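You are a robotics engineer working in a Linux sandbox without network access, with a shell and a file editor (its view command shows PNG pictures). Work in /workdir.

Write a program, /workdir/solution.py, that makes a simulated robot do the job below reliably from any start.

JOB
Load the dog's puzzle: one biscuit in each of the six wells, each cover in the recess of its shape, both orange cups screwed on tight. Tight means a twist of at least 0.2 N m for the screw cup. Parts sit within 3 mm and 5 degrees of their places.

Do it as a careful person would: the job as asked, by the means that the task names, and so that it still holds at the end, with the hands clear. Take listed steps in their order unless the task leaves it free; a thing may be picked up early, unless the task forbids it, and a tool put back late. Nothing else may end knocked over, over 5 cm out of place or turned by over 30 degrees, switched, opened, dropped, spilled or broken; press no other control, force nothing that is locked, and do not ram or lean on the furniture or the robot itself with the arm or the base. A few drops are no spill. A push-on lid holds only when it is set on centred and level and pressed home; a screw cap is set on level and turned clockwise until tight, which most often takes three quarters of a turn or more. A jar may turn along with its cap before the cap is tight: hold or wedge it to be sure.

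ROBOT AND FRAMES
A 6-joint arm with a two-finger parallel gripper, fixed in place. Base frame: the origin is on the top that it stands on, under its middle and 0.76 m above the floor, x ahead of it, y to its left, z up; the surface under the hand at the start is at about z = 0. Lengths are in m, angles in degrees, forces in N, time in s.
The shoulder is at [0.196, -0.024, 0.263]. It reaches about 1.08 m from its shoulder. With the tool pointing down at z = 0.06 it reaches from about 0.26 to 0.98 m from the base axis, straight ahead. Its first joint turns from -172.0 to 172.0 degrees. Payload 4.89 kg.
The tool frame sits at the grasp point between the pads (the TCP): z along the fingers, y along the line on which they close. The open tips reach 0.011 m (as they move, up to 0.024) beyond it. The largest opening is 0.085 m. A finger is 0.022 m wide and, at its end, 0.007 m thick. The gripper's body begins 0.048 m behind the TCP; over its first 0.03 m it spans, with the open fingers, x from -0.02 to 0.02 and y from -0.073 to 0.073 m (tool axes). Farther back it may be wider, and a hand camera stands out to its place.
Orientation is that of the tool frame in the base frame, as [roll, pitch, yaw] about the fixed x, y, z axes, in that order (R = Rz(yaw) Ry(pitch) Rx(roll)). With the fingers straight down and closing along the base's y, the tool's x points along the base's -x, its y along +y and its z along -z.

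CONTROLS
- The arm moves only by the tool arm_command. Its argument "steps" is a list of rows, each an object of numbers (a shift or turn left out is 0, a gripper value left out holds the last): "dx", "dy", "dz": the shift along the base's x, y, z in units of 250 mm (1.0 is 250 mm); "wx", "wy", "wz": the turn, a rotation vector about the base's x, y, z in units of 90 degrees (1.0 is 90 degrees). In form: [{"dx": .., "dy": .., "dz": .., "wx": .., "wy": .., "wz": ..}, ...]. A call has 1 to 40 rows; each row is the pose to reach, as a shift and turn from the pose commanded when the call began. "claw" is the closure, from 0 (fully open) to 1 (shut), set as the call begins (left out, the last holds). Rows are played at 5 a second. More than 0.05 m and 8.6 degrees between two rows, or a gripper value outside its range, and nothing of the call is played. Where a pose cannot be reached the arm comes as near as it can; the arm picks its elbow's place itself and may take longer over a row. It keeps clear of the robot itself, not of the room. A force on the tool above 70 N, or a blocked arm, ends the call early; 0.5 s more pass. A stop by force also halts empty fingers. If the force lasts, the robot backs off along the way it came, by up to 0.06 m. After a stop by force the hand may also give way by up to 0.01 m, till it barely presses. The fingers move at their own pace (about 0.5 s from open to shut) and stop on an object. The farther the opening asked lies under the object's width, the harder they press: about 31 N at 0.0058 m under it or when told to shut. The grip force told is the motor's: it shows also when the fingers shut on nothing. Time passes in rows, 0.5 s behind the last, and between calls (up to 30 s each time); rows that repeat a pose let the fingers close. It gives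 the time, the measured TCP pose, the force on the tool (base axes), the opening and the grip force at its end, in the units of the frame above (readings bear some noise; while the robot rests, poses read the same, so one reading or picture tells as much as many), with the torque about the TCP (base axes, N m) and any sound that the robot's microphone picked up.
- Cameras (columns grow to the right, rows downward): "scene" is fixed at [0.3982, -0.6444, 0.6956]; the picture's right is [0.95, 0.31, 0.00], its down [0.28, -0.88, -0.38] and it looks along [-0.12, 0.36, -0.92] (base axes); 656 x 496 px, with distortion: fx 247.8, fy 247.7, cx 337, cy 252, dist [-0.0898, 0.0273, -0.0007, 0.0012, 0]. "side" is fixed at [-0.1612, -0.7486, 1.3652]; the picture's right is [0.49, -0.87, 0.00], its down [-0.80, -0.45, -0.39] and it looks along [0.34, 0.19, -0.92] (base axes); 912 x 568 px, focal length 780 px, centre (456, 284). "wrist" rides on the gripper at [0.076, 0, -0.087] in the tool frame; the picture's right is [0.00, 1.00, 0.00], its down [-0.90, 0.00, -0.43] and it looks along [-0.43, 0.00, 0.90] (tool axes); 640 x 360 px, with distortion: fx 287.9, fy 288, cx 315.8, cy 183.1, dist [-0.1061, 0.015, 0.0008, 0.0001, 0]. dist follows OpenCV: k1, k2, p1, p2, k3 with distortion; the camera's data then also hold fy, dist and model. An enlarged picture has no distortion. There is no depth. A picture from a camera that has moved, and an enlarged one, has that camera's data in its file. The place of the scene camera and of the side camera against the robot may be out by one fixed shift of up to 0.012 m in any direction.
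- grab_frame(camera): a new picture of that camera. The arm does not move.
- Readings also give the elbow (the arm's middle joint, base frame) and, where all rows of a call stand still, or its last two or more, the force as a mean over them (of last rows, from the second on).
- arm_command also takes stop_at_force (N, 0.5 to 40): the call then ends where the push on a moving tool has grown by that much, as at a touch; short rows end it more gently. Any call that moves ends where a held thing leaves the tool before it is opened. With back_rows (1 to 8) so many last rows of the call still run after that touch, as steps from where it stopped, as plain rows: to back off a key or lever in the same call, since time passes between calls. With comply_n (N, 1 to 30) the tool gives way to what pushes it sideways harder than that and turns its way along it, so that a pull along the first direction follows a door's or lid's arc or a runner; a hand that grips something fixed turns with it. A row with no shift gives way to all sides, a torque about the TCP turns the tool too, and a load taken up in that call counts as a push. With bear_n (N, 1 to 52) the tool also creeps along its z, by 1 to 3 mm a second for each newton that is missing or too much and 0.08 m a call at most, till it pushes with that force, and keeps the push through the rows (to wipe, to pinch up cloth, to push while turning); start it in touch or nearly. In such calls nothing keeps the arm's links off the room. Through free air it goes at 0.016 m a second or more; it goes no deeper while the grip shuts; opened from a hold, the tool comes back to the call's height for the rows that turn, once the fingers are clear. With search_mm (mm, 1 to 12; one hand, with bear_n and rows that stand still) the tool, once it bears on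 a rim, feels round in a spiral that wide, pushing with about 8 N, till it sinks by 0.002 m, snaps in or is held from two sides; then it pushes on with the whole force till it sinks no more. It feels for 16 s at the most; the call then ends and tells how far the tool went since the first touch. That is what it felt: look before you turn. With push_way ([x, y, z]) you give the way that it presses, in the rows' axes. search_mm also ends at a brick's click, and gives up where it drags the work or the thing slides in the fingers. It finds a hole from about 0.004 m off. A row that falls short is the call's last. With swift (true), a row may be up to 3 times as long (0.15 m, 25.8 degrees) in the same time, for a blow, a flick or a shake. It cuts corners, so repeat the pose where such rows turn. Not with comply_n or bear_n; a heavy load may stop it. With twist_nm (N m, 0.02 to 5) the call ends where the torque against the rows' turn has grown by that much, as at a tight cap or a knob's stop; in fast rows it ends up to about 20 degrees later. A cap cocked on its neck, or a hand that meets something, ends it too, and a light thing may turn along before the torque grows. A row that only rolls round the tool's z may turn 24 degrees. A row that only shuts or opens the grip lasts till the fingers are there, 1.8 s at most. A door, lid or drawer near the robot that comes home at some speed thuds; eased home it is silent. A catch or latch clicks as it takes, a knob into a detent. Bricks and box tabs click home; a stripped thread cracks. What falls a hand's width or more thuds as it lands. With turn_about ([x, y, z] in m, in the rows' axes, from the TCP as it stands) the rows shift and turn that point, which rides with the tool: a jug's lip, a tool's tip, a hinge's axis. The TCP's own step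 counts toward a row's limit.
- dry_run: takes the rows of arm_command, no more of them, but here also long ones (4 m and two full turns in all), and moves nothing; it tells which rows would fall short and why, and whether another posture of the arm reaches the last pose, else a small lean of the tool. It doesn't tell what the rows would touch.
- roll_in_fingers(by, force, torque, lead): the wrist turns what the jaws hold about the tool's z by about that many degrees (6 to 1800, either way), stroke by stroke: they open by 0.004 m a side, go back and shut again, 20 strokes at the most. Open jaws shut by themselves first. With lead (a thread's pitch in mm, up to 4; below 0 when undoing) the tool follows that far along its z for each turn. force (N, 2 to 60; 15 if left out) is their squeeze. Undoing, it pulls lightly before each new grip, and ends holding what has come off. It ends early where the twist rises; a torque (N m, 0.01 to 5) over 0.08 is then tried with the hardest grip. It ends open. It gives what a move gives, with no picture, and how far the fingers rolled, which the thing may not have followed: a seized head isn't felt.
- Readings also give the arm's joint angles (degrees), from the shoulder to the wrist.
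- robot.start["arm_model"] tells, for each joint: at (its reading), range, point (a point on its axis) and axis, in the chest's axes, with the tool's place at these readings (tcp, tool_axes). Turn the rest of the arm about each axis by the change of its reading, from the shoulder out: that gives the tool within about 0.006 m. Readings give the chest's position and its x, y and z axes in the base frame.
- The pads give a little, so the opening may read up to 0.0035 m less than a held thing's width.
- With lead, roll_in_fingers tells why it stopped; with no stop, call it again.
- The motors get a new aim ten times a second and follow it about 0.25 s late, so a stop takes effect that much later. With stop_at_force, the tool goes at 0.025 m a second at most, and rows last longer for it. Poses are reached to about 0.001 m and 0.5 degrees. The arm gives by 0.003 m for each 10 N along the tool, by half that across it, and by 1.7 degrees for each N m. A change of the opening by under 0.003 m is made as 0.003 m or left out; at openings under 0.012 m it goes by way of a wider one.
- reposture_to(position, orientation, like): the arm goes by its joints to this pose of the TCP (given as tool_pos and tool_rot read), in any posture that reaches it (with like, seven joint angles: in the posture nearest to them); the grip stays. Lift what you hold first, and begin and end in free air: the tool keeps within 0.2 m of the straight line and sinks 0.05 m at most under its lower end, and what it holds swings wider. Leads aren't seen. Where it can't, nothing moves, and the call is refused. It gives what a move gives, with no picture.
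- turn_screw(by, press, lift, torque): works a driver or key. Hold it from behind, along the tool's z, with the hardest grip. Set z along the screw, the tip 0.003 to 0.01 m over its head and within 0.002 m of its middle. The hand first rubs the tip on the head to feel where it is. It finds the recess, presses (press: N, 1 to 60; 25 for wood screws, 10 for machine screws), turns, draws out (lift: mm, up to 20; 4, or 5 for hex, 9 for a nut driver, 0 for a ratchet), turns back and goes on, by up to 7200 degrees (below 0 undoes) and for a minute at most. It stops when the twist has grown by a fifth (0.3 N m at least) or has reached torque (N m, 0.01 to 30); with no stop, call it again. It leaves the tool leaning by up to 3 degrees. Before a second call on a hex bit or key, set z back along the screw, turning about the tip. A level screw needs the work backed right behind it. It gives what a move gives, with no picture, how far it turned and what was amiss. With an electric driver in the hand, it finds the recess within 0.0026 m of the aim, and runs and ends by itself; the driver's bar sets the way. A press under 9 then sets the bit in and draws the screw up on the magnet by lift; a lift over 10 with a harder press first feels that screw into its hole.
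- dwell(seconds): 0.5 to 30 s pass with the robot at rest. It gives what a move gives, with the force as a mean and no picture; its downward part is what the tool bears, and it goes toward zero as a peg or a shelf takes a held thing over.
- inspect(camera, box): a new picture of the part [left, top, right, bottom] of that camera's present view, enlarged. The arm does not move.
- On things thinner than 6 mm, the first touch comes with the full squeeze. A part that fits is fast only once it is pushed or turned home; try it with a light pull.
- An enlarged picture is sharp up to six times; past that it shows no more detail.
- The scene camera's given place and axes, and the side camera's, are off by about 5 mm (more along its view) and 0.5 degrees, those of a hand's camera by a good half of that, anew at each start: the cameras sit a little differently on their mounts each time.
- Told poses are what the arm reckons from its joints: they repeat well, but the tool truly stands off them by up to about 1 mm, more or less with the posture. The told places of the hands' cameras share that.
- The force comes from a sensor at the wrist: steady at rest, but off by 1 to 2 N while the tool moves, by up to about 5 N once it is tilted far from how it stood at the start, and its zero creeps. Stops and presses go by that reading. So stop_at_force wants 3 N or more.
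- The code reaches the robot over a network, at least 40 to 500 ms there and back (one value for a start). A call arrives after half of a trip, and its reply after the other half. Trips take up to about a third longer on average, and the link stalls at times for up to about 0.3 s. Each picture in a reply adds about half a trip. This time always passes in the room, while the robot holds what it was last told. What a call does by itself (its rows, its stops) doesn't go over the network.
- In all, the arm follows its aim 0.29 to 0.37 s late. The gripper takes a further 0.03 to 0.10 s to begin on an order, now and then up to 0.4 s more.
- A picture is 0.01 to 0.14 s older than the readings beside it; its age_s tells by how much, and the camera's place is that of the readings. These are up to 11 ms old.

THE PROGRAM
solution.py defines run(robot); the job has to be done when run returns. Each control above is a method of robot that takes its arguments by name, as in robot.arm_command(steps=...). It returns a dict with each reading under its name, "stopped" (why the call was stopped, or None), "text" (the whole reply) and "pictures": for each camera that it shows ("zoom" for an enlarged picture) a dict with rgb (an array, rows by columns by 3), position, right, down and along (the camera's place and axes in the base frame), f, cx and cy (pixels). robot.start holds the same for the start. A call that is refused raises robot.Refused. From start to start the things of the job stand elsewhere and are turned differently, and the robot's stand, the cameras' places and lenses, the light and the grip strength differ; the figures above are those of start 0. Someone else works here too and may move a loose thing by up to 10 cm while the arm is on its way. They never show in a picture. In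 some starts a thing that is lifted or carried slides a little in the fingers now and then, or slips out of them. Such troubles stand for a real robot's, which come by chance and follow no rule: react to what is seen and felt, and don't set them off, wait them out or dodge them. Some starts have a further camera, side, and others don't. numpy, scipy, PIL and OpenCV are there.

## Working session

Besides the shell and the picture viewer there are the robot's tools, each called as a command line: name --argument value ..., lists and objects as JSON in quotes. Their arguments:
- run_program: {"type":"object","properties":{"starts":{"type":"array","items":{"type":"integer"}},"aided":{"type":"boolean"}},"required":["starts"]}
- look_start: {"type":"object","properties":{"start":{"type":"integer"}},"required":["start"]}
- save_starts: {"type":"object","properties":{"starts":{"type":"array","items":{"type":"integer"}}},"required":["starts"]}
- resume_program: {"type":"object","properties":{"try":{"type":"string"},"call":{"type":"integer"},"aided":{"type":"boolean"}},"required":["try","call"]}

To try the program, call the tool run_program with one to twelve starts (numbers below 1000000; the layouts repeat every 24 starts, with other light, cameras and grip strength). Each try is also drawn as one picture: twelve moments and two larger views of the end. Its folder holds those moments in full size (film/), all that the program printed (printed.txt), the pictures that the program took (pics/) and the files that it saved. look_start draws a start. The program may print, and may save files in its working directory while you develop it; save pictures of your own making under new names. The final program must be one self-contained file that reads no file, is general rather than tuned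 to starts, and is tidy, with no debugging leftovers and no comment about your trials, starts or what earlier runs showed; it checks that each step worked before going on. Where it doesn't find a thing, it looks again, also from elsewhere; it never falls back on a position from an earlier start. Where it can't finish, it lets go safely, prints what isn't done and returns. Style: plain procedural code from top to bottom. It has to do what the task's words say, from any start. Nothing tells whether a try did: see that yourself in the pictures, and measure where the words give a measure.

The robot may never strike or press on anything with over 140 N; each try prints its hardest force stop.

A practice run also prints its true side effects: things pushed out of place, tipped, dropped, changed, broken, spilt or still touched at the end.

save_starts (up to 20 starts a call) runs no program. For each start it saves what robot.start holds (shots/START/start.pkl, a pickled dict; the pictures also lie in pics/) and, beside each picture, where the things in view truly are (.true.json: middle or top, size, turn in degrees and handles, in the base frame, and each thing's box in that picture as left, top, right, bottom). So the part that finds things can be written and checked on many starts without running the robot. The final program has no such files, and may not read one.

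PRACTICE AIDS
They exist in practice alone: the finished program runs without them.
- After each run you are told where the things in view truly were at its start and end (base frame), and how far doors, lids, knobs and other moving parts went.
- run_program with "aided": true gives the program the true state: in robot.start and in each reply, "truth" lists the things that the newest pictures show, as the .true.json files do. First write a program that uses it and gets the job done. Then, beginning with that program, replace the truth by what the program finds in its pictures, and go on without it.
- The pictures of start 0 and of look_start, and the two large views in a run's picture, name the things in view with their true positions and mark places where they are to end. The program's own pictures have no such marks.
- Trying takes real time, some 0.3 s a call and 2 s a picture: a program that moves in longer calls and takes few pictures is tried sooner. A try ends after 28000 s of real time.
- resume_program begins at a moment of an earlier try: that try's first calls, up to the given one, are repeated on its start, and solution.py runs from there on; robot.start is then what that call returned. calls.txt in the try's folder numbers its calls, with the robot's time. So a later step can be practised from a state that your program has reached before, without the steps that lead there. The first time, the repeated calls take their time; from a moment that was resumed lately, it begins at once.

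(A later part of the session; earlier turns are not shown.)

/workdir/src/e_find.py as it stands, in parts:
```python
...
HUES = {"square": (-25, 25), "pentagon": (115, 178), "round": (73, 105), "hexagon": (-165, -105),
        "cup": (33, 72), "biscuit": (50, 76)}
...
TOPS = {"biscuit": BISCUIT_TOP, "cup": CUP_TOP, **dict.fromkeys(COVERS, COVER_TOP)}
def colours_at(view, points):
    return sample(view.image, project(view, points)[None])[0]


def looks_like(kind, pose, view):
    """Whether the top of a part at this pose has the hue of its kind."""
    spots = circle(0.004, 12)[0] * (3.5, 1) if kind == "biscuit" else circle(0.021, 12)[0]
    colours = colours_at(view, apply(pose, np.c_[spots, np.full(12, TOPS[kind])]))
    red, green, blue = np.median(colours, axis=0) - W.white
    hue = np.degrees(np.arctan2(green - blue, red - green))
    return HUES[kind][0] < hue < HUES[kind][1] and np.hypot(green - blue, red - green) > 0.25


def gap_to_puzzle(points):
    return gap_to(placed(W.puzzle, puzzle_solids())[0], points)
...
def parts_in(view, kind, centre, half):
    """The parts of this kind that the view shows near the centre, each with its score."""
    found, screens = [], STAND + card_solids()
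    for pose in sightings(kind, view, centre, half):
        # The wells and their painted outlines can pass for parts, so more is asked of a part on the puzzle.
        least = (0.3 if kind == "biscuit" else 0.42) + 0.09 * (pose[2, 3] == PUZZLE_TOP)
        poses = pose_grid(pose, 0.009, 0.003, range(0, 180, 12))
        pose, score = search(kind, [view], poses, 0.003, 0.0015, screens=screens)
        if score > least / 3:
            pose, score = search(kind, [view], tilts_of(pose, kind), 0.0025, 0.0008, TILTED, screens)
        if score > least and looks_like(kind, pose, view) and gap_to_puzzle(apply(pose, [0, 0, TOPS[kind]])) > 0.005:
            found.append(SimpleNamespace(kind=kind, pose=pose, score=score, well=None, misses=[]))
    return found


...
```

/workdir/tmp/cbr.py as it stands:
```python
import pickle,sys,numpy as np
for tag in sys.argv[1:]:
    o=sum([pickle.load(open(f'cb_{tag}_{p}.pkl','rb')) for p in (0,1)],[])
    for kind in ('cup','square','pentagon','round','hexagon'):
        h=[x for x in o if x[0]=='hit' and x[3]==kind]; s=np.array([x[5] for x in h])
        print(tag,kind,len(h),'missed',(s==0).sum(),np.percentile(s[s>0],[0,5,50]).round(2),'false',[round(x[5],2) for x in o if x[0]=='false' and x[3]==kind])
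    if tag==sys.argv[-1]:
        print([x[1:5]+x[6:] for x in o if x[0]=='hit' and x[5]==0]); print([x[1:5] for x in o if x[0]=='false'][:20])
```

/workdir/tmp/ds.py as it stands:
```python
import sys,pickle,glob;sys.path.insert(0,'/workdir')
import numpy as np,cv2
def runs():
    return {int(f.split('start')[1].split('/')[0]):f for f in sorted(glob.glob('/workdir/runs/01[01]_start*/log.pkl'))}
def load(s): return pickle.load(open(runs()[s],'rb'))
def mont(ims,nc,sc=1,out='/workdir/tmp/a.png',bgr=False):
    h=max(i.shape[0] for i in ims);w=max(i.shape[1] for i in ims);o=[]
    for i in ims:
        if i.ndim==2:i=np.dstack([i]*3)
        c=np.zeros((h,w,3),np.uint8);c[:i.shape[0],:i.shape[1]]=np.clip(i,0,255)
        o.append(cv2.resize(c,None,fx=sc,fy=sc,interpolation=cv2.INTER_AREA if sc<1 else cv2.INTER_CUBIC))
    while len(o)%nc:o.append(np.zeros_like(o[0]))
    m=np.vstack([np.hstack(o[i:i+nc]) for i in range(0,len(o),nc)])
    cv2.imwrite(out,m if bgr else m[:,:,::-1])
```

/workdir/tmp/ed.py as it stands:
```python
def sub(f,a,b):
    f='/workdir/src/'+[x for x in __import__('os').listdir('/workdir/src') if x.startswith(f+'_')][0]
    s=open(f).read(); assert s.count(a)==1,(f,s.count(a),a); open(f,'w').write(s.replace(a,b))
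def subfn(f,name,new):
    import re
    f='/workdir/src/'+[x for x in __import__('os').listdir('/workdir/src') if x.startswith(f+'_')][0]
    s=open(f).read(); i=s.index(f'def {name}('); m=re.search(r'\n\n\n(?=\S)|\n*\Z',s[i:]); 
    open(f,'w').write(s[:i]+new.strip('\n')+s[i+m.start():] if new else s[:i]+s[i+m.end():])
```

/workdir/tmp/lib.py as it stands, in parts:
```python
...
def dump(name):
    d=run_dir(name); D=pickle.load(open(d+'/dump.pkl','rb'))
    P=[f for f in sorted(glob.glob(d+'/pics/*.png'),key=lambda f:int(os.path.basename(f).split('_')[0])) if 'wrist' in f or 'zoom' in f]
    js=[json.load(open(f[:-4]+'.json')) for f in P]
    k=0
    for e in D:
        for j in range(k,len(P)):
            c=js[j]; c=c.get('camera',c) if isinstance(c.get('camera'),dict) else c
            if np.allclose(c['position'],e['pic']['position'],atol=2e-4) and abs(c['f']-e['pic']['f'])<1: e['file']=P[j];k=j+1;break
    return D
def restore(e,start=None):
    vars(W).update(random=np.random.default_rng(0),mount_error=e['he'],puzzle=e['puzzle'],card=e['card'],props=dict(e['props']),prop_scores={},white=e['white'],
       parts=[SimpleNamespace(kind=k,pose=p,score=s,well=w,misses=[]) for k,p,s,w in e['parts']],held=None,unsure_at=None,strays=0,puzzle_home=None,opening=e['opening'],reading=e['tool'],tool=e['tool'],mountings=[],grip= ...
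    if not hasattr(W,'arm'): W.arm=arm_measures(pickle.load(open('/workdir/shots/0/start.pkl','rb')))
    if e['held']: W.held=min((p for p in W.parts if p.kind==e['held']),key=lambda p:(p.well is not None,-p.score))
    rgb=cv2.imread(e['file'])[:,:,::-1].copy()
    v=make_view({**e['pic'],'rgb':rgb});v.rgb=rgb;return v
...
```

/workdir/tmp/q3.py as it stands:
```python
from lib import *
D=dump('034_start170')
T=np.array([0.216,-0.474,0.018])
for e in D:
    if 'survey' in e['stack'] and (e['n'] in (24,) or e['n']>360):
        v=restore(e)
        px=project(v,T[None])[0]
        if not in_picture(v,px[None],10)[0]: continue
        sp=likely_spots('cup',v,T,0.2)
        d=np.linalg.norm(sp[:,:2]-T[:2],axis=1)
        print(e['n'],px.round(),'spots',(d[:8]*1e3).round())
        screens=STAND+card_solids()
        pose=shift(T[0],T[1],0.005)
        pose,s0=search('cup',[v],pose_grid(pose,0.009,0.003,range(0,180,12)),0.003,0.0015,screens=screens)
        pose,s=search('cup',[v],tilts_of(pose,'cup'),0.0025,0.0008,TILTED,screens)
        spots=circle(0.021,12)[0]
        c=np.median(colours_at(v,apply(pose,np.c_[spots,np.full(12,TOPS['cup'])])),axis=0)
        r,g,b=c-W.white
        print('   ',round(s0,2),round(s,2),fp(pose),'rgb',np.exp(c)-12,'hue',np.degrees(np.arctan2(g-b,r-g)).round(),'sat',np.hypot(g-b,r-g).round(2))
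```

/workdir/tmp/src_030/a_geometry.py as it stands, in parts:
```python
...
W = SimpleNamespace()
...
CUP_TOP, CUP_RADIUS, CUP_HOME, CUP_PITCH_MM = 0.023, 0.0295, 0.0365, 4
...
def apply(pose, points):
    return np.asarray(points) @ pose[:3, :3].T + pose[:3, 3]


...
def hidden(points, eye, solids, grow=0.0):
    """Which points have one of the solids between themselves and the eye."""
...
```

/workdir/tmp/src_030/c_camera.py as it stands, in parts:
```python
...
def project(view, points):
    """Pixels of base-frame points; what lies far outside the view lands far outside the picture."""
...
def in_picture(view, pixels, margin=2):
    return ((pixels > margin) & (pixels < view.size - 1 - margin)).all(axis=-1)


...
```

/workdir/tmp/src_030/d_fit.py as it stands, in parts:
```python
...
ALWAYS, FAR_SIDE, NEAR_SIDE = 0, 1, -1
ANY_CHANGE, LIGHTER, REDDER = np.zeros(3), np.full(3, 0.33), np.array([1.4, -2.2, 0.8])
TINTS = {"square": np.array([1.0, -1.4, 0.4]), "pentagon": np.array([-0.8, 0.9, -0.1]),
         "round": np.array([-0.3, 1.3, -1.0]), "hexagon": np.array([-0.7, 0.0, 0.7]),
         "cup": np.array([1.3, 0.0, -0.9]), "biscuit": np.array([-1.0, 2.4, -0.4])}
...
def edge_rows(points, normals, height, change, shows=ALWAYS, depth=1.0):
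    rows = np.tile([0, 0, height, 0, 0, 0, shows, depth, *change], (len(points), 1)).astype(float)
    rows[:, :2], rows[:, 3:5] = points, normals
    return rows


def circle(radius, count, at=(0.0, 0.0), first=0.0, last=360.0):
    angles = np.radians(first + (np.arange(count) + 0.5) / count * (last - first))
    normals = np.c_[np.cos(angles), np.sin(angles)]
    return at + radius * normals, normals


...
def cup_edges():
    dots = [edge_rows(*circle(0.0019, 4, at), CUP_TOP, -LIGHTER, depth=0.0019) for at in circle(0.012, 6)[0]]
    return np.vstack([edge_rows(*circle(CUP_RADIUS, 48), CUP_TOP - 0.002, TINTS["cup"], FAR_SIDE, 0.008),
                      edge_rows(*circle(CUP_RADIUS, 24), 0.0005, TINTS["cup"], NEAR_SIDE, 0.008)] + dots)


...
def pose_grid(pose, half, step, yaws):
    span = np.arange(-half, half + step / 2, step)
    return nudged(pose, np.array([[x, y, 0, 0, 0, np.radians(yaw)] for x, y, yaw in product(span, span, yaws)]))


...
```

View /workdir/tmp/a.png

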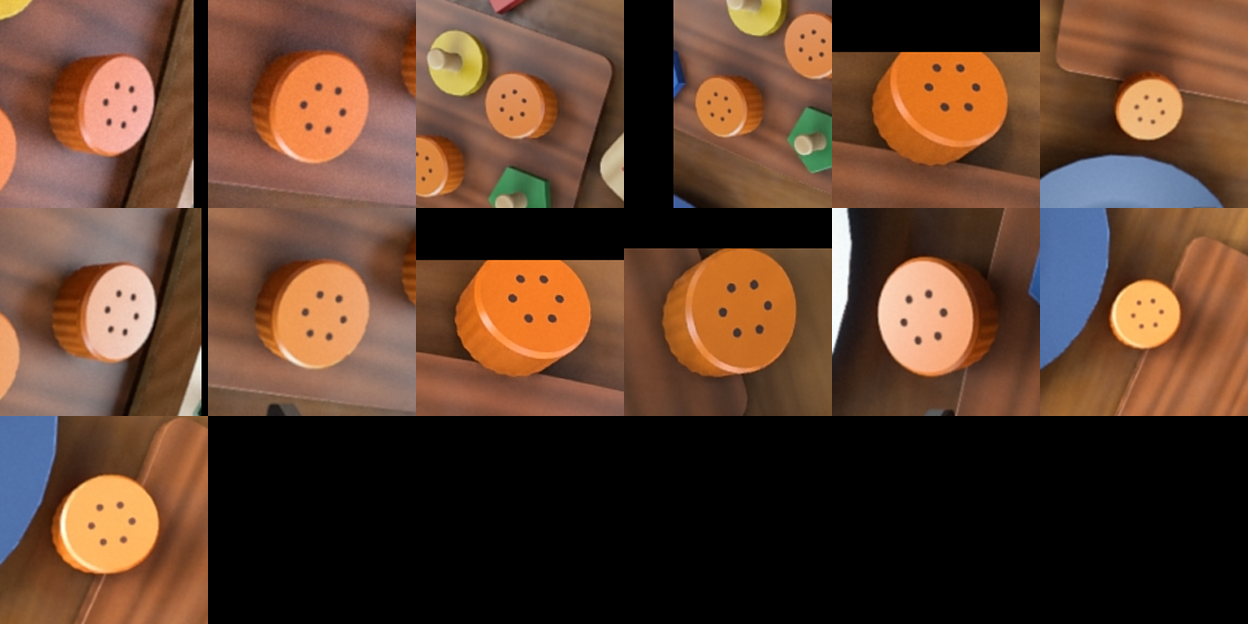

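```bash
cd /workdir/tmp; cp -r ../src src_034; python - <<'E'
from ed import *
subfn('e','looks_like','''
def looks_like(kind, pose, view):
    """Whether a part at this pose has the hue of its kind; glare may bleach its top, but then not its wall."""
    ring = circle(1.0, 12)[0] * ((0.014, 0.004) if kind == "biscuit" else 0.021)
    spots = [[*(scale * at), height] for at in ring for scale, height in ((1.0, TOPS[kind]), (1.2, 0.004))]
    red, green, blue = (colours_at(view, apply(pose, spots)) - W.white).T
    tints = np.c_[green - blue, red - green]
    tint = np.median(tints[np.argsort(-np.linalg.norm(tints, axis=1))[:9]], axis=0)
    return HUES[kind][0] < np.degrees(np.arctan2(*tint)) < HUES[kind][1] and np.linalg.norm(tint) > 0.25
''')
sub('e','''        poses = pose_grid(pose, 0.009, 0.003, range(0, 180, 12))
''','''        within, yaws = (0.009, range(0, 180, 12)) if kind == "biscuit" else (0.033, range(0, 90, 15))
        poses = pose_grid(pose, within, 0.003, yaws)
''')
E
(OMP_NUM_THREADS=1 python cb.py v1 0 & OMP_NUM_THREADS=1 python cb.py v1 1; wait); python cbr.py v1
```

```text
time 354.87656450271606
time 365.32442259788513
v1 cup 310 missed 3 [0.43 0.76 0.82] false [np.float64(0.44)]
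v1 square 115 missed 0 [0.67 0.71 0.75] false []
v1 pentagon 96 missed 0 [0.61 0.68 0.78] false []
v1 round 153 missed 0 [0.6  0.74 0.78] false []
v1 hexagon 103 missed 0 [0.69 0.76 0.8 ] false []
[('034_start166', 261, 'cup', 11, np.float64(0.21)), ('034_start170', 380, 'cup', 13, np.float64(0.36)), ('019_start118', 215, 'cup', 11, np.float64(0.21))]
[('018_start103', 566, 'cup', '<803.5 -307.9 10.2 y77.2 t17.0>')]
```

```bash
cd /workdir/tmp; python - <<'E'
from ed import *
sub('e','''        within, yaws = (0.009, range(0, 180, 12)) if kind == "biscuit" else (0.033, range(0, 90, 15))
        poses = pose_grid(pose, within, 0.003, yaws)
''','''        poses = (pose_grid(pose, 0.009, 0.003, range(0, 180, 12)) if kind == "biscuit"
                 else pose_grid(pose, 0.032, 0.004, range(0, 90, 15)))
''')
sub('d','''    return np.vstack([edge_rows(*circle(CUP_RADIUS, 48), CUP_TOP - 0.002, TINTS["cup"], FAR_SIDE, 0.008),
''','''    return np.vstack([edge_rows(*circle(CUP_RADIUS, 48), CUP_TOP - 0.002, TINTS["cup"] + LIGHTER / 2, FAR_SIDE, 0.008),
''')
E
(OMP_NUM_THREADS=1 python cb.py v2 0 & OMP_NUM_THREADS=1 python cb.py v2 1; wait); python cbr.py v2; python q3.py
```

```text
time 254.21274089813232
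time 265.2246413230896
v2 cup 310 missed 2 [0.68 0.78 0.83] false []
v2 square 115 missed 0 [0.66 0.71 0.75] false []
v2 pentagon 96 missed 0 [0.61 0.68 0.78] false []
v2 round 153 missed 0 [0.6  0.74 0.78] false []
v2 hexagon 103 missed 0 [0.69 0.76 0.8 ] false []
[('034_start166', 261, 'cup', 11, np.float64(0.21)), ('019_start118', 215, 'cup', 11, np.float64(0.21))]
[]
24 [386. 205.] spots [ 29. 255. 105. 156. 198. 199.  98. 229.]
    0.72 0.77 <217.9 -472.9 5.2 y148.5 t9.3> rgb [254.61 213.8  162.23] hue 55.0 sat 0.15
362 [387. 206.] spots [255.  27. 227.  98. 192. 178.]
    0.71 0.77 <217.3 -471.5 5.2 y150.2 t11.3> rgb [238.58 199.79 151.51] hue 54.0 sat 0.15
369 [534. 302.] spots [248. 118. 148. 238.]
    0.0 0.0 <216.9 -470.9 5.2 y96.2 t8.0> rgb [253.71 179.01  94.88] hue 61.0 sat 0.51
372 [411. 346.] spots [232.]
    0.0 0.0 <214.3 -474.3 5.2 y144.2 t8.0> rgb [242.15 238.88 231.43] hue -122.0 sat 0.13
380 [383. 156.] spots [ 16.  88. 225. 109.]
    0.74 0.78 <219.0 -473.4 5.2 y27.9 t7.7> rgb [239.59 180.72 117.44] hue 55.0 sat 0.32
390 [440. 115.] spots [ 22. 254. 105. 211. 198. 122. 198.]
    0.63 0.67 <220.5 -467.8 5.9 y148.1 t21.0> rgb [254.64 188.44 102.71] hue 64.0 sat 0.46
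398 [201.  18.] spots [ 29. 198. 148. 186. 138.]
    0.65 0.75 <218.9 -471.4 5.2 y27.8 t11.6> rgb [235.56 204.05 165.91] hue 45.0 sat 0.08
414 [280. 229.] spots [ 14. 242. 201. 107. 208. 202.  84.]
    0.73 0.8 <219.0 -472.1 5.2 y89.1 t12.4> rgb [236.69 178.64 116.4 ] hue 54.0 sat 0.31
424 [496. 111.] spots [ 27. 107. 251. 215.]
    0.6 0.79 <218.4 -471.2 5.9 y88.5 t10.1> rgb [254.68 184.97 100.38] hue 62.0 sat 0.48
```

```bash
cd /workdir; cat runs/034_start173/printed.txt | sort | uniq -c; grep -n -E 'load_biscuit|FAILED|note_parts' runs/034_start173/log.txt | cut -c1-220 | head -50
```

```text
     14 At the hexagon well: there is no clear way to take the biscuit.
      1 At the square well: the biscuit is no longer where it was.
      1 Not done: the biscuit of the hexagon well.
      1 Not done: the cover of the hexagon well.
40:  note_parts cup(401,-827 0.81) hex(404,-924 0.80) cup(316,-742 0.79) pen(404,-724 0.78) rou(300,-823 0.76)
44:  note_parts bis(228,-150 0.67) bis(228,-227 0.64) bis(254,-80 0.50) cup(401,-827 0.81) hex(404,-924 0.80) cup(316,-742 0.79) pen(404,-724 0.78) rou(300,-823 0.76)
46: [141s #64] load_biscuit square
50:    note_parts bis(250,-78 0.73) bis(227,-150 0.69) bis(224,-230 0.58) cup(401,-827 0.81) hex(404,-924 0.80) cup(316,-742 0.79) pen(404,-724 0.78) rou(300,-823 0.76)
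65:   FAILED take the biscuit is no longer where it was
66: [156s #72] load_biscuit square
70:    note_parts bis(248,-84 0.72) bis(175,-164 0.60) bis(225,-233 0.56) cup(401,-827 0.81) hex(404,-924 0.80) cup(316,-742 0.79) pen(404,-724 0.78) rou(300,-823 0.76)
115: [196s #100] load_biscuit far neck
119:    note_parts bis(392,-159 0.68) bis(225,-228 0.67) bis(331,-267 0.62) bis(175,-164 0.55) cup(401,-827 0.81) hex(404,-924 0.80) cup(316,-742 0.79) pen(404,-724 0.78) rou(300,-823 0.76)
166: [248s #134] load_biscuit round
170:    note_parts bis(417,-79 0.73) bis(381,-164 0.72) bis(322,-269 0.65) cup(401,-827 0.81) hex(404,-924 0.80) cup(316,-742 0.79) pen(404,-724 0.78) rou(300,-823 0.76) bis(175,-164 0.55)
215: [291s #162] load_biscuit pentagon
219:    note_parts bis(415,-85 0.71) cup(401,-827 0.81) hex(404,-924 0.80) cup(316,-742 0.79) pen(404,-724 0.78) rou(300,-823 0.76) bis(322,-269 0.65) bis(175,-164 0.55)
257: [331s #187] load_biscuit near neck
261:    note_parts bis(326,-263 0.71) bis(175,-163 0.66) cup(401,-827 0.81) hex(404,-924 0.80) cup(316,-742 0.79) pen(404,-724 0.78) rou(300,-823 0.76)
306: [373s #215] load_biscuit hexagon
310:    note_parts bis(174,-164 0.77) cup(401,-827 0.81) hex(404,-924 0.80) cup(316,-742 0.79) pen(404,-724 0.78) rou(300,-823 0.76)
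318:    FAILED approach there is no clear way to take the biscuit
319: [377s #219] load_biscuit hexagon
323:    note_parts bis(174,-163 0.76) cup(401,-827 0.81) hex(404,-924 0.80) cup(316,-742 0.79) pen(404,-724 0.78) rou(300,-823 0.76)
331:    FAILED approach there is no clear way to take the biscuit
332: [380s #223] load_biscuit hexagon
336:    note_parts bis(178,-163 0.77) cup(401,-827 0.81) hex(404,-924 0.80) cup(316,-742 0.79) pen(404,-724 0.78) rou(300,-823 0.76)
344:    FAILED approach there is no clear way to take the biscuit
345: [384s #227] load_biscuit hexagon
349:    note_parts bis(175,-164 0.77) cup(401,-827 0.81) hex(404,-924 0.80) cup(316,-742 0.79) pen(404,-724 0.78) rou(300,-823 0.76)
357:    FAILED approach there is no clear way to take the biscuit
358: [387s #231] load_biscuit hexagon
362:    note_parts bis(177,-163 0.76) cup(401,-827 0.81) hex(404,-924 0.80) cup(316,-742 0.79) pen(404,-724 0.78) rou(300,-823 0.76)
370:    FAILED approach there is no clear way to take the biscuit
371: [391s #235] load_biscuit hexagon
375:    note_parts bis(174,-164 0.77) cup(401,-827 0.81) hex(404,-924 0.80) cup(316,-742 0.79) pen(404,-724 0.78) rou(300,-823 0.76)
383:    FAILED approach there is no clear way to take the biscuit
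384: [394s #239] load_biscuit hexagon
388:    note_parts bis(174,-163 0.77) cup(401,-827 0.81) hex(404,-924 0.80) cup(316,-742 0.79) pen(404,-724 0.78) rou(300,-823 0.76)
396:    FAILED approach there is no clear way to take the biscuit
397: [398s #243] load_biscuit hexagon
401:    note_parts bis(175,-164 0.77) cup(401,-827 0.81) hex(404,-924 0.80) cup(316,-742 0.79) pen(404,-724 0.78) rou(300,-823 0.76)
409:    FAILED approach there is no clear way to take the biscuit
410: [402s #247] load_biscuit hexagon
414:    note_parts bis(178,-163 0.77) cup(401,-827 0.81) hex(404,-924 0.80) cup(316,-742 0.79) pen(404,-724 0.78) rou(300,-823 0.76)
422:    FAILED approach there is no clear way to take the biscuit
423: [405s #251] load_biscuit hexagon
427:    note_parts bis(176,-161 0.77) cup(401,-827 0.81) hex(404,-924 0.80) cup(316,-742 0.79) pen(404,-724 0.78) rou(300,-823 0.76)
435:    FAILED approach there is no clear way to take the biscuit
436: [409s #255] load_biscuit hexagon
440:    note_parts bis(177,-161 0.77) cup(401,-827 0.81) hex(404,-924 0.80) cup(316,-742 0.79) pen(404,-724 0.78) rou(300,-823 0.76)
448:    FAILED approach there is no clear way to take the biscuit
449: [412s #259] load_biscuit hexagon
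453:    note_parts bis(175,-162 0.77) cup(401,-827 0.81) hex(404,-924 0.80) cup(316,-742 0.79) pen(404,-724 0.78) rou(300,-823 0.76)
```

```bash
cd /workdir/tmp; sed -n 306,319p ../runs/034_start173/log.txt | cut -c1-200; cat > q5.py <<'E'
from lib import *
D=dump('034_start173')
ims=[]
for e in D:
    if e['n'] in (42,43,44,45,46,47,48,49,50,51,52,53,54,55,56,57,58,59,60,61,62,63,64,65,66,67,218,219,222):
        v=restore(e); print(e['n'],e['stack'],[ (t['name'],t['centre'],t.get('yaw')) for t in e['truth'] if 'biscuit' in t['name']][:3])
        if e['n']>60:
            im=v.rgb.copy()
            for z in (0,0.1):
                P=np.array([[.155,y,z] for y in np.linspace(-.215,.13,60)]+[[x,-.215,z] for x in np.linspace(-.115,.155,60)])
                for q in project(v,P): cv2.circle(im,(int(q[0]),int(q[1])),1,(255,0,255) if z else (0,255,0),-1)
            ims.append(im)
mont(ims[:6],2,1)
E
python q5.py
```

```text
 [373s #215] load_biscuit hexagon
  [373s #215] take biscuit fn
   [373s #215] survey [ 175.3 -163.1    0. ] 0.2
    look_at True [-78.1   0.2   0.1  13.8  -5.9 -52.6]
    note_parts bis(174,-164 0.77) cup(401,-827 0.81) hex(404,-924 0.80) cup(316,-742 0.79) pen(404,-724 0.78) rou(300,-823 0.76)
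    -> survey True
    search biscuit (v219) (<174.0 -163.7 0.1 y132.9 t5.8>,0.7627)
    refine biscuit (<175.3 -163.6 -0.2 y131.9 t1.2>,0.8235)
    search biscuit (v219) (<175.2 -163.7 0.0 y132.2 t0.0>,0.776)
    refine biscuit (<175.1 -163.8 0.0 y131.9 t0.0>,0.8235)
    refine biscuit (<175.1 -163.8 0.0 y131.9 t0.0>,0.8235)
   measure_part True
    FAILED approach there is no clear way to take the biscuit
 [377s #219] load_biscuit hexagon
43 ['find_scene'] [('bone biscuit', [0.247, -0.084, 0.016], 38.0), ('bone biscuit', [0.224, -0.151, 0.012], -47.0), ('bone biscuit', [0.413, -0.085, 0.016], 14.0)]
45 ['find_scene'] [('bone biscuit', [0.247, -0.084, 0.016], 38.0), ('bone biscuit', [0.224, -0.151, 0.012], -47.0), ('bone biscuit', [0.413, -0.085, 0.016], 14.0)]
48 ['calibrate_camera'] [('bone biscuit', [0.247, -0.084, 0.016], 38.0), ('bone biscuit', [0.224, -0.151, 0.012], -47.0), ('bone biscuit', [0.413, -0.085, 0.016], 14.0)]
51 ['calibrate_camera'] [('bone biscuit', [0.247, -0.084, 0.016], 38.0), ('bone biscuit', [0.224, -0.151, 0.012], -47.0), ('bone biscuit', [0.413, -0.085, 0.016], 14.0)]
54 ['calibrate_camera'] [('bone biscuit', [0.247, -0.084, 0.016], 38.0), ('bone biscuit', [0.224, -0.151, 0.012], -47.0), ('bone biscuit', [0.413, -0.085, 0.016], 14.0)]
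58 ['calibrate_camera'] [('bone biscuit', [0.247, -0.084, 0.016], 38.0), ('bone biscuit', [0.224, -0.151, 0.012], -47.0), ('bone biscuit', [0.413, -0.085, 0.016], 14.0)]
61 ['survey'] [('bone biscuit', [0.247, -0.084, 0.016], 38.0), ('bone biscuit', [0.224, -0.151, 0.012], -47.0), ('bone biscuit', [0.413, -0.085, 0.016], 14.0)]
64 ['survey'] [('bone biscuit', [0.247, -0.084, 0.016], 38.0), ('bone biscuit', [0.224, -0.151, 0.012], -47.0), ('bone biscuit', [0.413, -0.085, 0.016], 14.0)]
67 ['load_biscuit', 'take', 'survey'] [('bone biscuit', [0.247, -0.084, 0.016], 38.0), ('bone biscuit', [0.224, -0.151, 0.012], -47.0), ('bone biscuit', [0.413, -0.085, 0.016], 14.0)]
218 ['load_biscuit', 'take', 'survey'] [('bone biscuit', [0.316, -0.585, 0.015], 6.0), ('bone biscuit', [0.174, -0.164, 0.006], -48.0), ('bone biscuit', [0.157, -0.512, 0.015], -53.0)]
219 ['load_biscuit', 'take'] [('bone biscuit', [0.316, -0.585, 0.015], 6.0), ('bone biscuit', [0.174, -0.164, 0.006], -48.0), ('bone biscuit', [0.157, -0.512, 0.015], -53.0)]
222 ['load_biscuit', 'take', 'survey'] [('bone biscuit', [0.316, -0.585, 0.015], 6.0), ('bone biscuit', [0.174, -0.164, 0.006], -48.0), ('bone biscuit', [0.157, -0.512, 0.015], -53.0)]
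```

View /workdir/tmp/a.png

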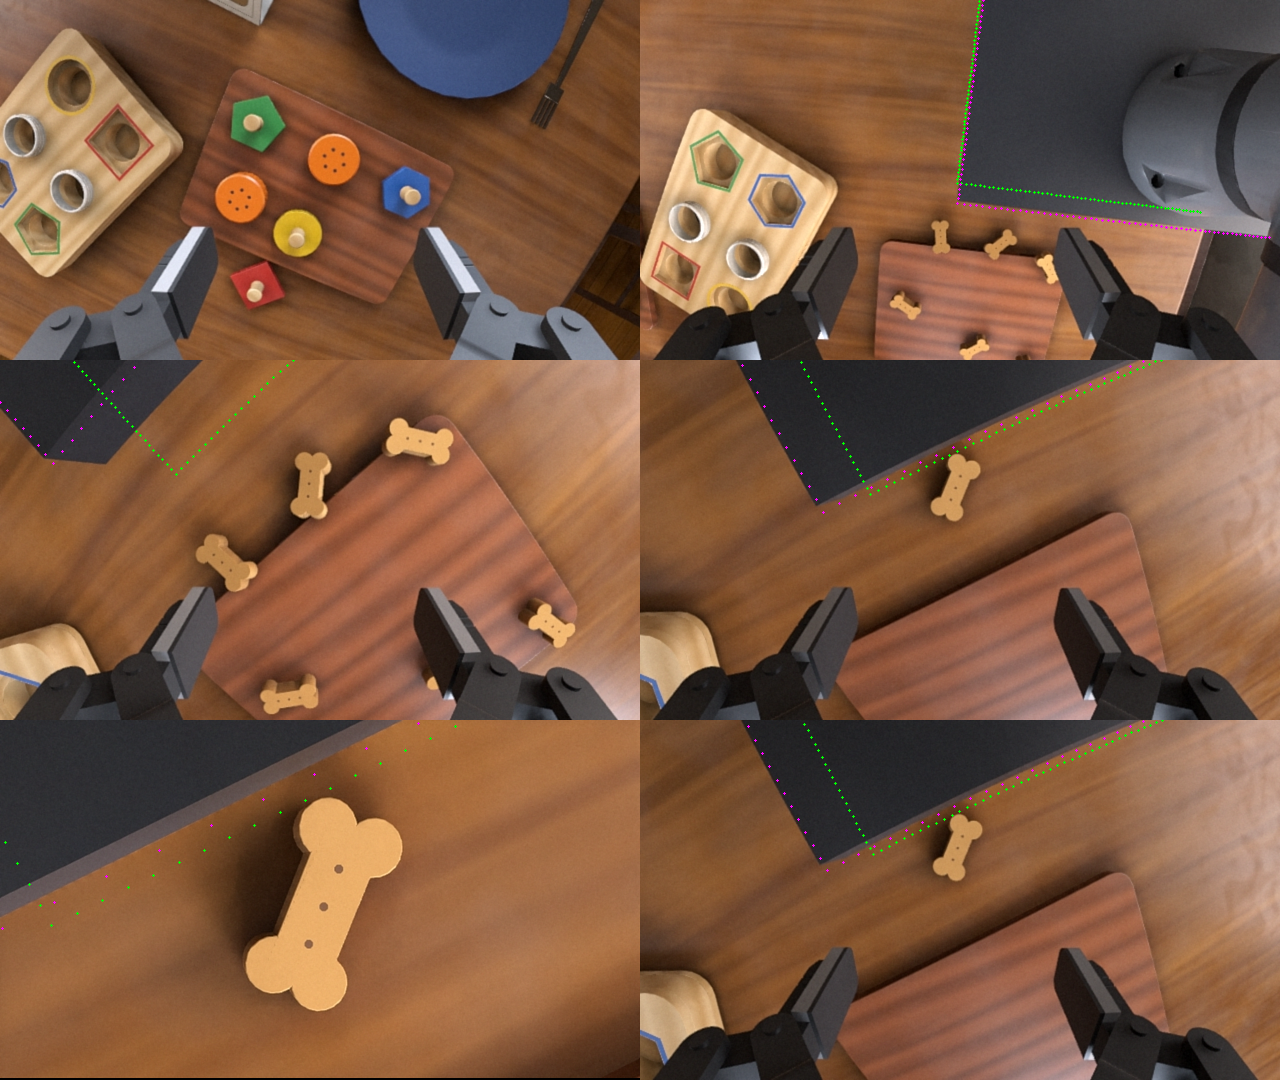

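View /workdir/runs/034_start173/film.png

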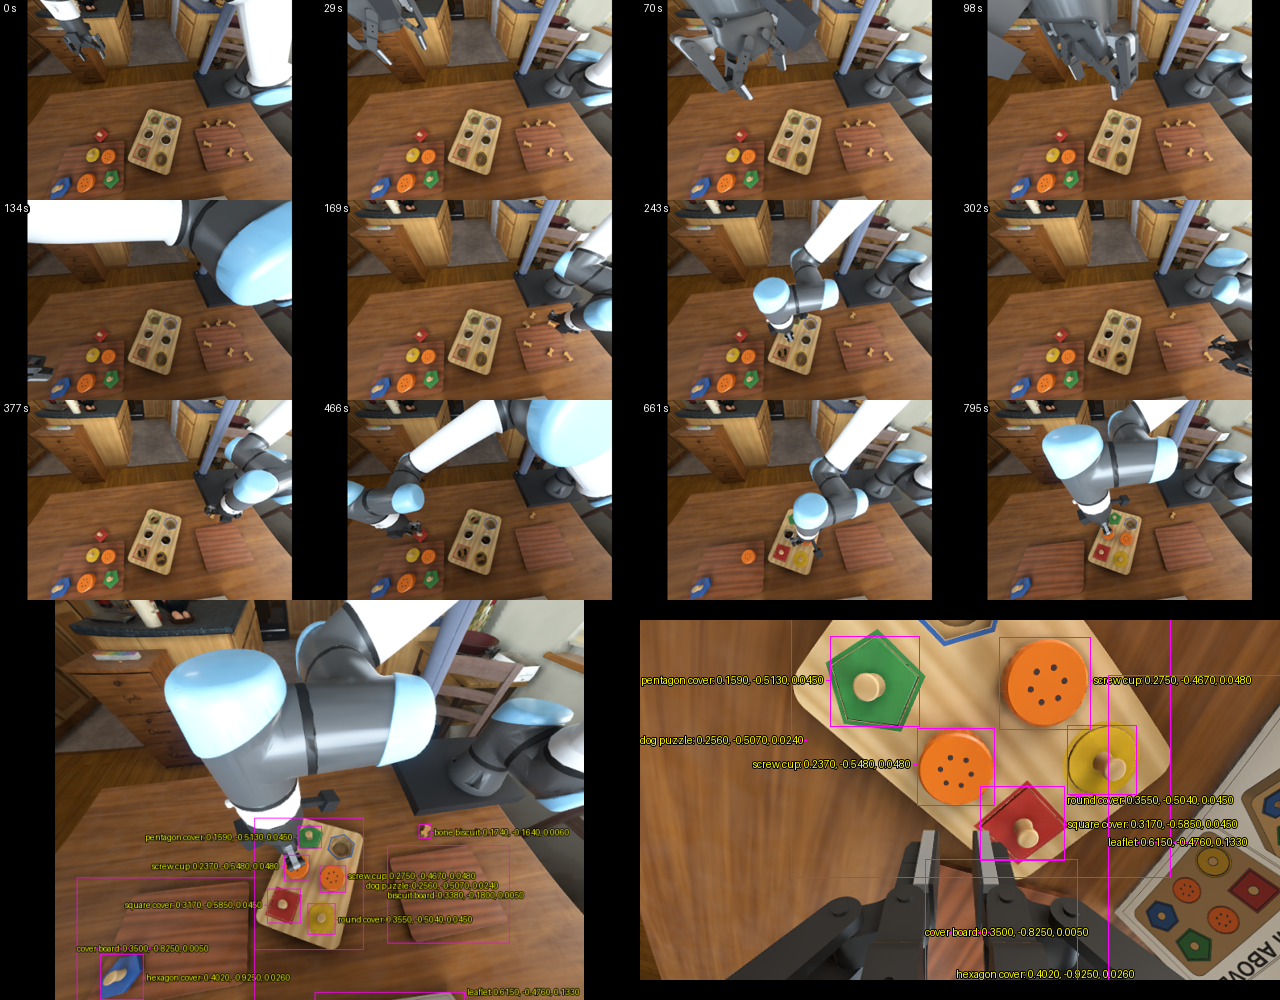

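```bash
cd /workdir/tmp; cat > q6.py <<'E'
from lib import *
cases=pickle.load(open('cb.pkl','rb'))
ims=[];seen=set()
C=np.array([[.15,-.21,.1],[.15,.125,.1]])
for name,e,_ in cases:
    cam=np.array(e['pic']['position'])
    if name in seen or cam[0]<0.27: continue
    v=restore(e)
    for c in C:
        px=project(v,c[None]); 
        if in_picture(v,px,60)[0] and np.linalg.norm(cam-c)<0.35 and not hidden(c[None],cam,v.hand,0.02)[0]:
            seen.add(name)
            u,w=px[0].astype(int); im=cv2.copyMakeBorder(v.rgb,100,100,100,100,0)[w+20:w+180,u+20:u+180]
            im=cv2.resize((255*(im/255.)**0.6).astype(np.uint8),None,fx=2,fy=2,interpolation=cv2.INTER_CUBIC)
            for z,col in ((.1,(255,0,255)),(.08,(255,255,0)),(.06,(0,255,255)),(.04,(255,0,0)),(0,(0,255,0))):
                s=np.sign(c[1])
                P=np.array([[c[0],c[1]-s*d,z] for d in np.linspace(0,.1,12)]+[[c[0]-d,c[1],z] for d in np.linspace(0,.1,12)])
                for q in project(v,P): cv2.circle(im,(int((q[0]-u+80)*2),int((q[1]-w+80)*2)),1,col,-1)
            cv2.putText(im,name[4:],(2,14),0,.5,(255,255,255)); ims.append(im); break
    if len(ims)>=12: break
mont(ims,4,1)
E
python q6.py
```

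```text
Traceback (most recent call last):
  File "/workdir/tmp/q6.py", line 21, in <module>
    mont(ims,4,1)
    ~~~~^^^^^^^^^
  File "/workdir/tmp/ds.py", line 7, in mont
    h=max(i.shape[0] for i in ims);w=max(i.shape[1] for i in ims);o=[]
ValueError: max() iterable argument is empty
```

View /workdir/tmp/a.png

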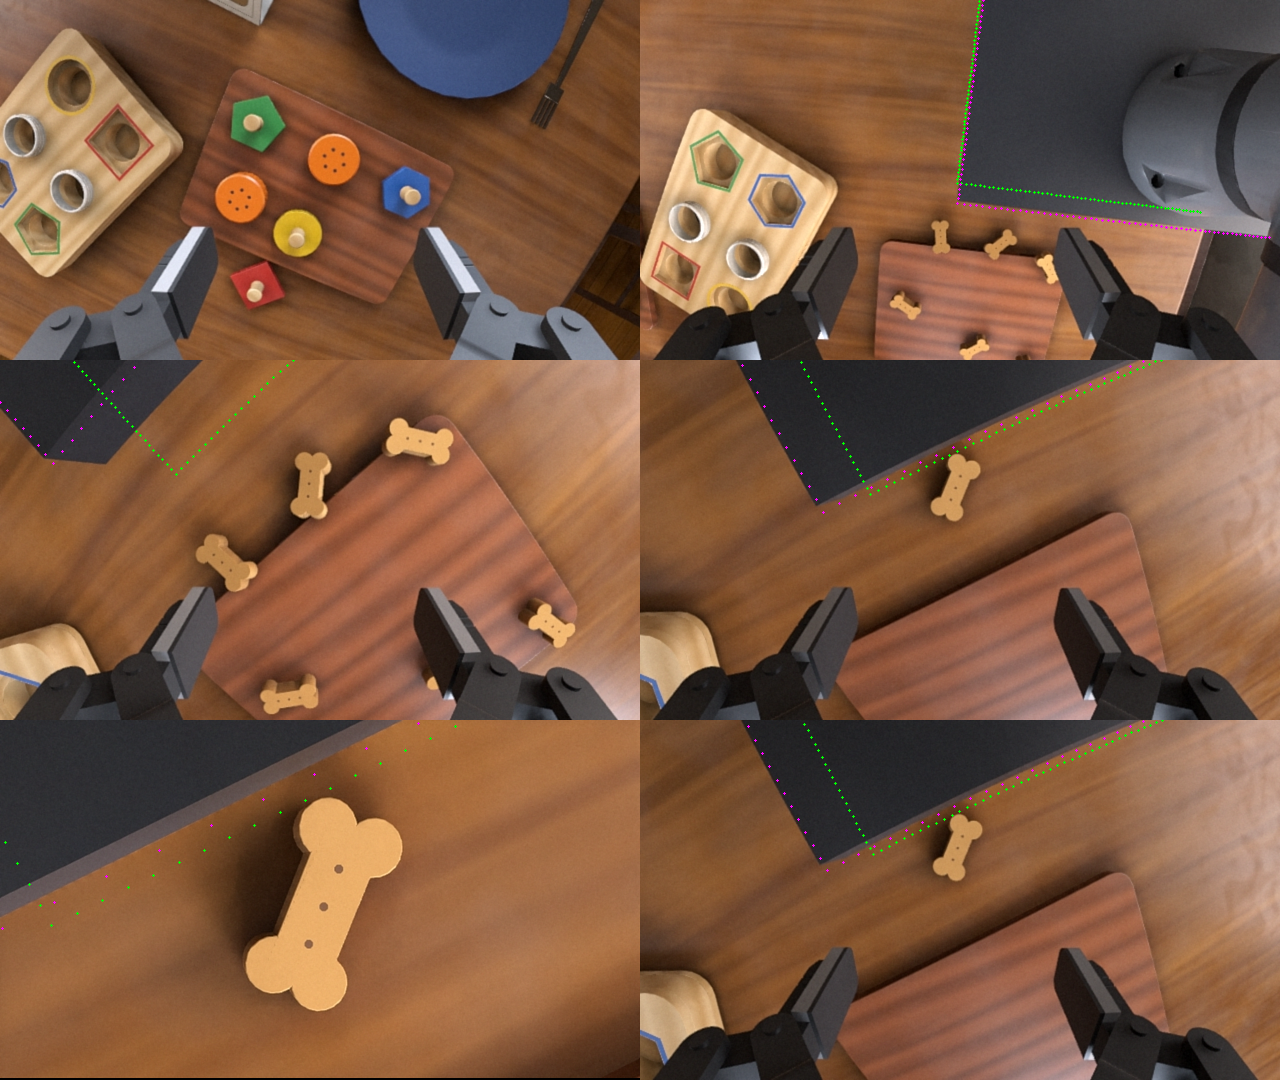

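```bash
cd /workdir/tmp; sed -i 's/cam\[0\]<0.27/cam[0]<0.22/; s/in_picture(v,px,60)/in_picture(v,px,30)/; s/<0.35 and/<0.5 and/' q6.py; python q6.py
```

```text
(no output)
```

View /workdir/tmp/a.png

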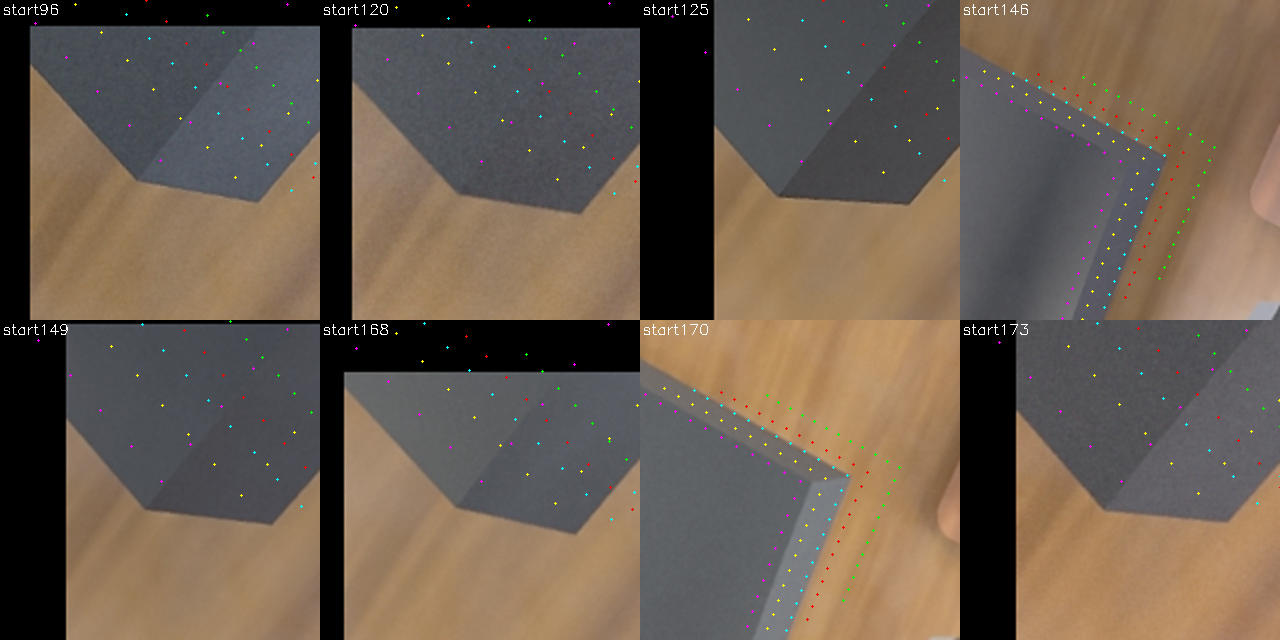

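```bash
cd /workdir/tmp; cat > q7.py <<'E'
from lib import *
for d in sorted(glob.glob('/workdir/runs/01[5-9]*')+glob.glob('/workdir/runs/02[059]*')+glob.glob('/workdir/runs/034*')):
    try: D=pickle.load(open(d+'/dump.pkl','rb'))
    except: continue
    prev=None
    for e in D:
        T=e.get('truth')
        if not T: continue
        if prev is not None and e['held'] is None and pe['held'] is None and e['n']-pe['n']<9:
            new=[t for t in T if not any(p['name']==t['name'] and np.linalg.norm(np.array(p['centre'])-t['centre'])<0.012 for p in prev)]
            old=[p for p in prev if not any(p['name']==t['name'] and np.linalg.norm(np.array(p['centre'])-t['centre'])<0.012 for t in T)]
            for t in new:
                for p in old:
                    dd=np.linalg.norm(np.array(p['centre'])-t['centre'])
                    if p['name']==t['name'] and dd<0.11 and p['name']!='leaflet': print(os.path.basename(d),e['n'],e['stack'][-2:],t['name'],p['centre'],t['centre'],round(dd*1e3),'yaw',p.get('yaw'),t.get('yaw'),'tilt',p.get('tilt'),t.get('tilt'))
        prev,pe=T,e
E
python q7.py | cut -c1-200
```

```text
015_start52 54 ['take', 'survey'] drinking glass [0.429, 0.166, 0.055] [0.433, 0.233, 0.055] 67 yaw 91.0 93.0 tilt 0 0
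015_start52 54 ['take', 'survey'] pepper mill [0.524, 0.183, 0.09] [0.529, 0.214, 0.09] 31 yaw 100.0 97.0 tilt 0 0
015_start52 77 ['take', 'survey'] drinking glass [0.464, 0.273, 0.056] [0.44, 0.336, 0.034] 71 yaw 106.0 97.0 tilt 6 14
015_start53 37 ['load_biscuit', 'take'] bone biscuit [0.381, -0.163, 0.016] [0.328, -0.104, 0.016] 79 yaw 131.0 129.0 tilt 0 0
015_start60 195 ['load_biscuit', 'take'] drinking glass [0.366, 0.087, 0.055] [0.27, 0.089, 0.055] 96 yaw 85.0 98.0 tilt 0 0
015_start72 65 ['load_biscuit', 'take'] bone biscuit [0.41, -0.092, 0.016] [0.328, -0.116, 0.016] 85 yaw -1.0 -19.0 tilt 0 0
015_start74 137 ['take', 'survey'] bone biscuit [0.564, -0.337, 0.069] [0.564, -0.336, 0.17] 101 yaw 145.0 145.0 tilt 15 15
015_start74 140 ['take', 'survey'] bone biscuit [0.8, -0.238, 0.011] [0.803, -0.225, 0.006] 14 yaw 12.0 29.0 tilt 24 0
015_start74 140 ['take', 'survey'] bone biscuit [0.8, -0.238, 0.011] [0.809, -0.249, 0.017] 15 yaw 12.0 69.0 tilt 24 83
015_start75 113 ['slide_puzzle', 'check_puzzle'] bone biscuit [0.471, 0.064, 0.015] [0.466, 0.075, 0.015] 12 yaw -65.0 -39.0 tilt 0 0
018_start102 64 ['load_biscuit', 'take'] bone biscuit [0.351, -0.158, 0.016] [0.381, -0.11, 0.016] 57 yaw 85.0 96.0 tilt 0 0
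018_start104 145 ['load_biscuit', 'take'] bone biscuit [0.119, -0.464, 0.012] [0.093, -0.516, 0.006] 58 yaw 89.0 108.0 tilt 18 0
018_start105 207 ['load_biscuit', 'take'] bone biscuit [0.059, -0.406, 0.006] [-0.006, -0.39, 0.006] 67 yaw 120.0 102.0 tilt 0 0
018_start105 211 ['take', 'survey'] bone biscuit [-0.006, -0.39, 0.006] [-0.021, -0.387, 0.006] 15 yaw 102.0 97.0 tilt 0 0
018_start107 85 ['load_biscuit', 'take'] bone biscuit [0.46, -0.001, 0.016] [0.381, 0.028, 0.016] 84 yaw 81.0 80.0 tilt 0 0
018_start97 89 ['load_biscuit', 'take'] bone biscuit [0.27, -0.493, 0.006] [0.238, -0.538, 0.006] 55 yaw 21.0 19.0 tilt 0 0
018_start97 197 ['take', 'survey'] drinking glass [0.429, 0.09, 0.055] [0.327, 0.077, 0.055] 103 yaw 83.0 103.0 tilt 0 0
019_start111 312 ['screw_cup', 'take'] screw cup [0.759, 0.23, 0.022] [0.837, 0.279, 0.022] 92 yaw -79.0 -82.0 tilt 0 0
019_start117 78 ['load_biscuit', 'take'] bone biscuit [0.156, -0.254, 0.016] [0.116, -0.304, 0.016] 64 yaw -121.0 -117.0 tilt 0 0
025_start147 60 ['load_biscuit', 'take'] bone biscuit [0.175, 0.376, 0.016] [0.126, 0.344, 0.016] 59 yaw -35.0 -33.0 tilt 0 0
025_start149 211 ['load_biscuit', 'take'] bone biscuit [0.413, -0.085, 0.016] [0.357, -0.108, 0.016] 61 yaw 14.0 20.0 tilt 0 0
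029_start156 64 ['load_biscuit', 'take'] bone biscuit [0.081, -0.35, 0.016] [0.172, -0.373, 0.016] 94 yaw 136.0 142.0 tilt 0 0
034_start172 64 ['load_biscuit', 'take'] bone biscuit [0.042, -0.255, 0.006] [-0.004, -0.275, 0.006] 50 yaw 115.0 115.0 tilt 0 0
034_start173 71 ['load_biscuit', 'take'] bone biscuit [0.224, -0.151, 0.012] [0.174, -0.164, 0.006] 52 yaw -47.0 -48.0 tilt 18 0
034_start175 194 ['load_biscuit', 'take'] bone biscuit [0.044, -0.41, 0.006] [0.012, -0.346, 0.006] 72 yaw 0.0 32.0 tilt 0 0
034_start176 147 ['load_biscuit', 'take'] bone biscuit [0.054, -0.465, 0.006] [0.105, -0.53, 0.006] 83 yaw -148.0 -161.0 tilt 0 0
```

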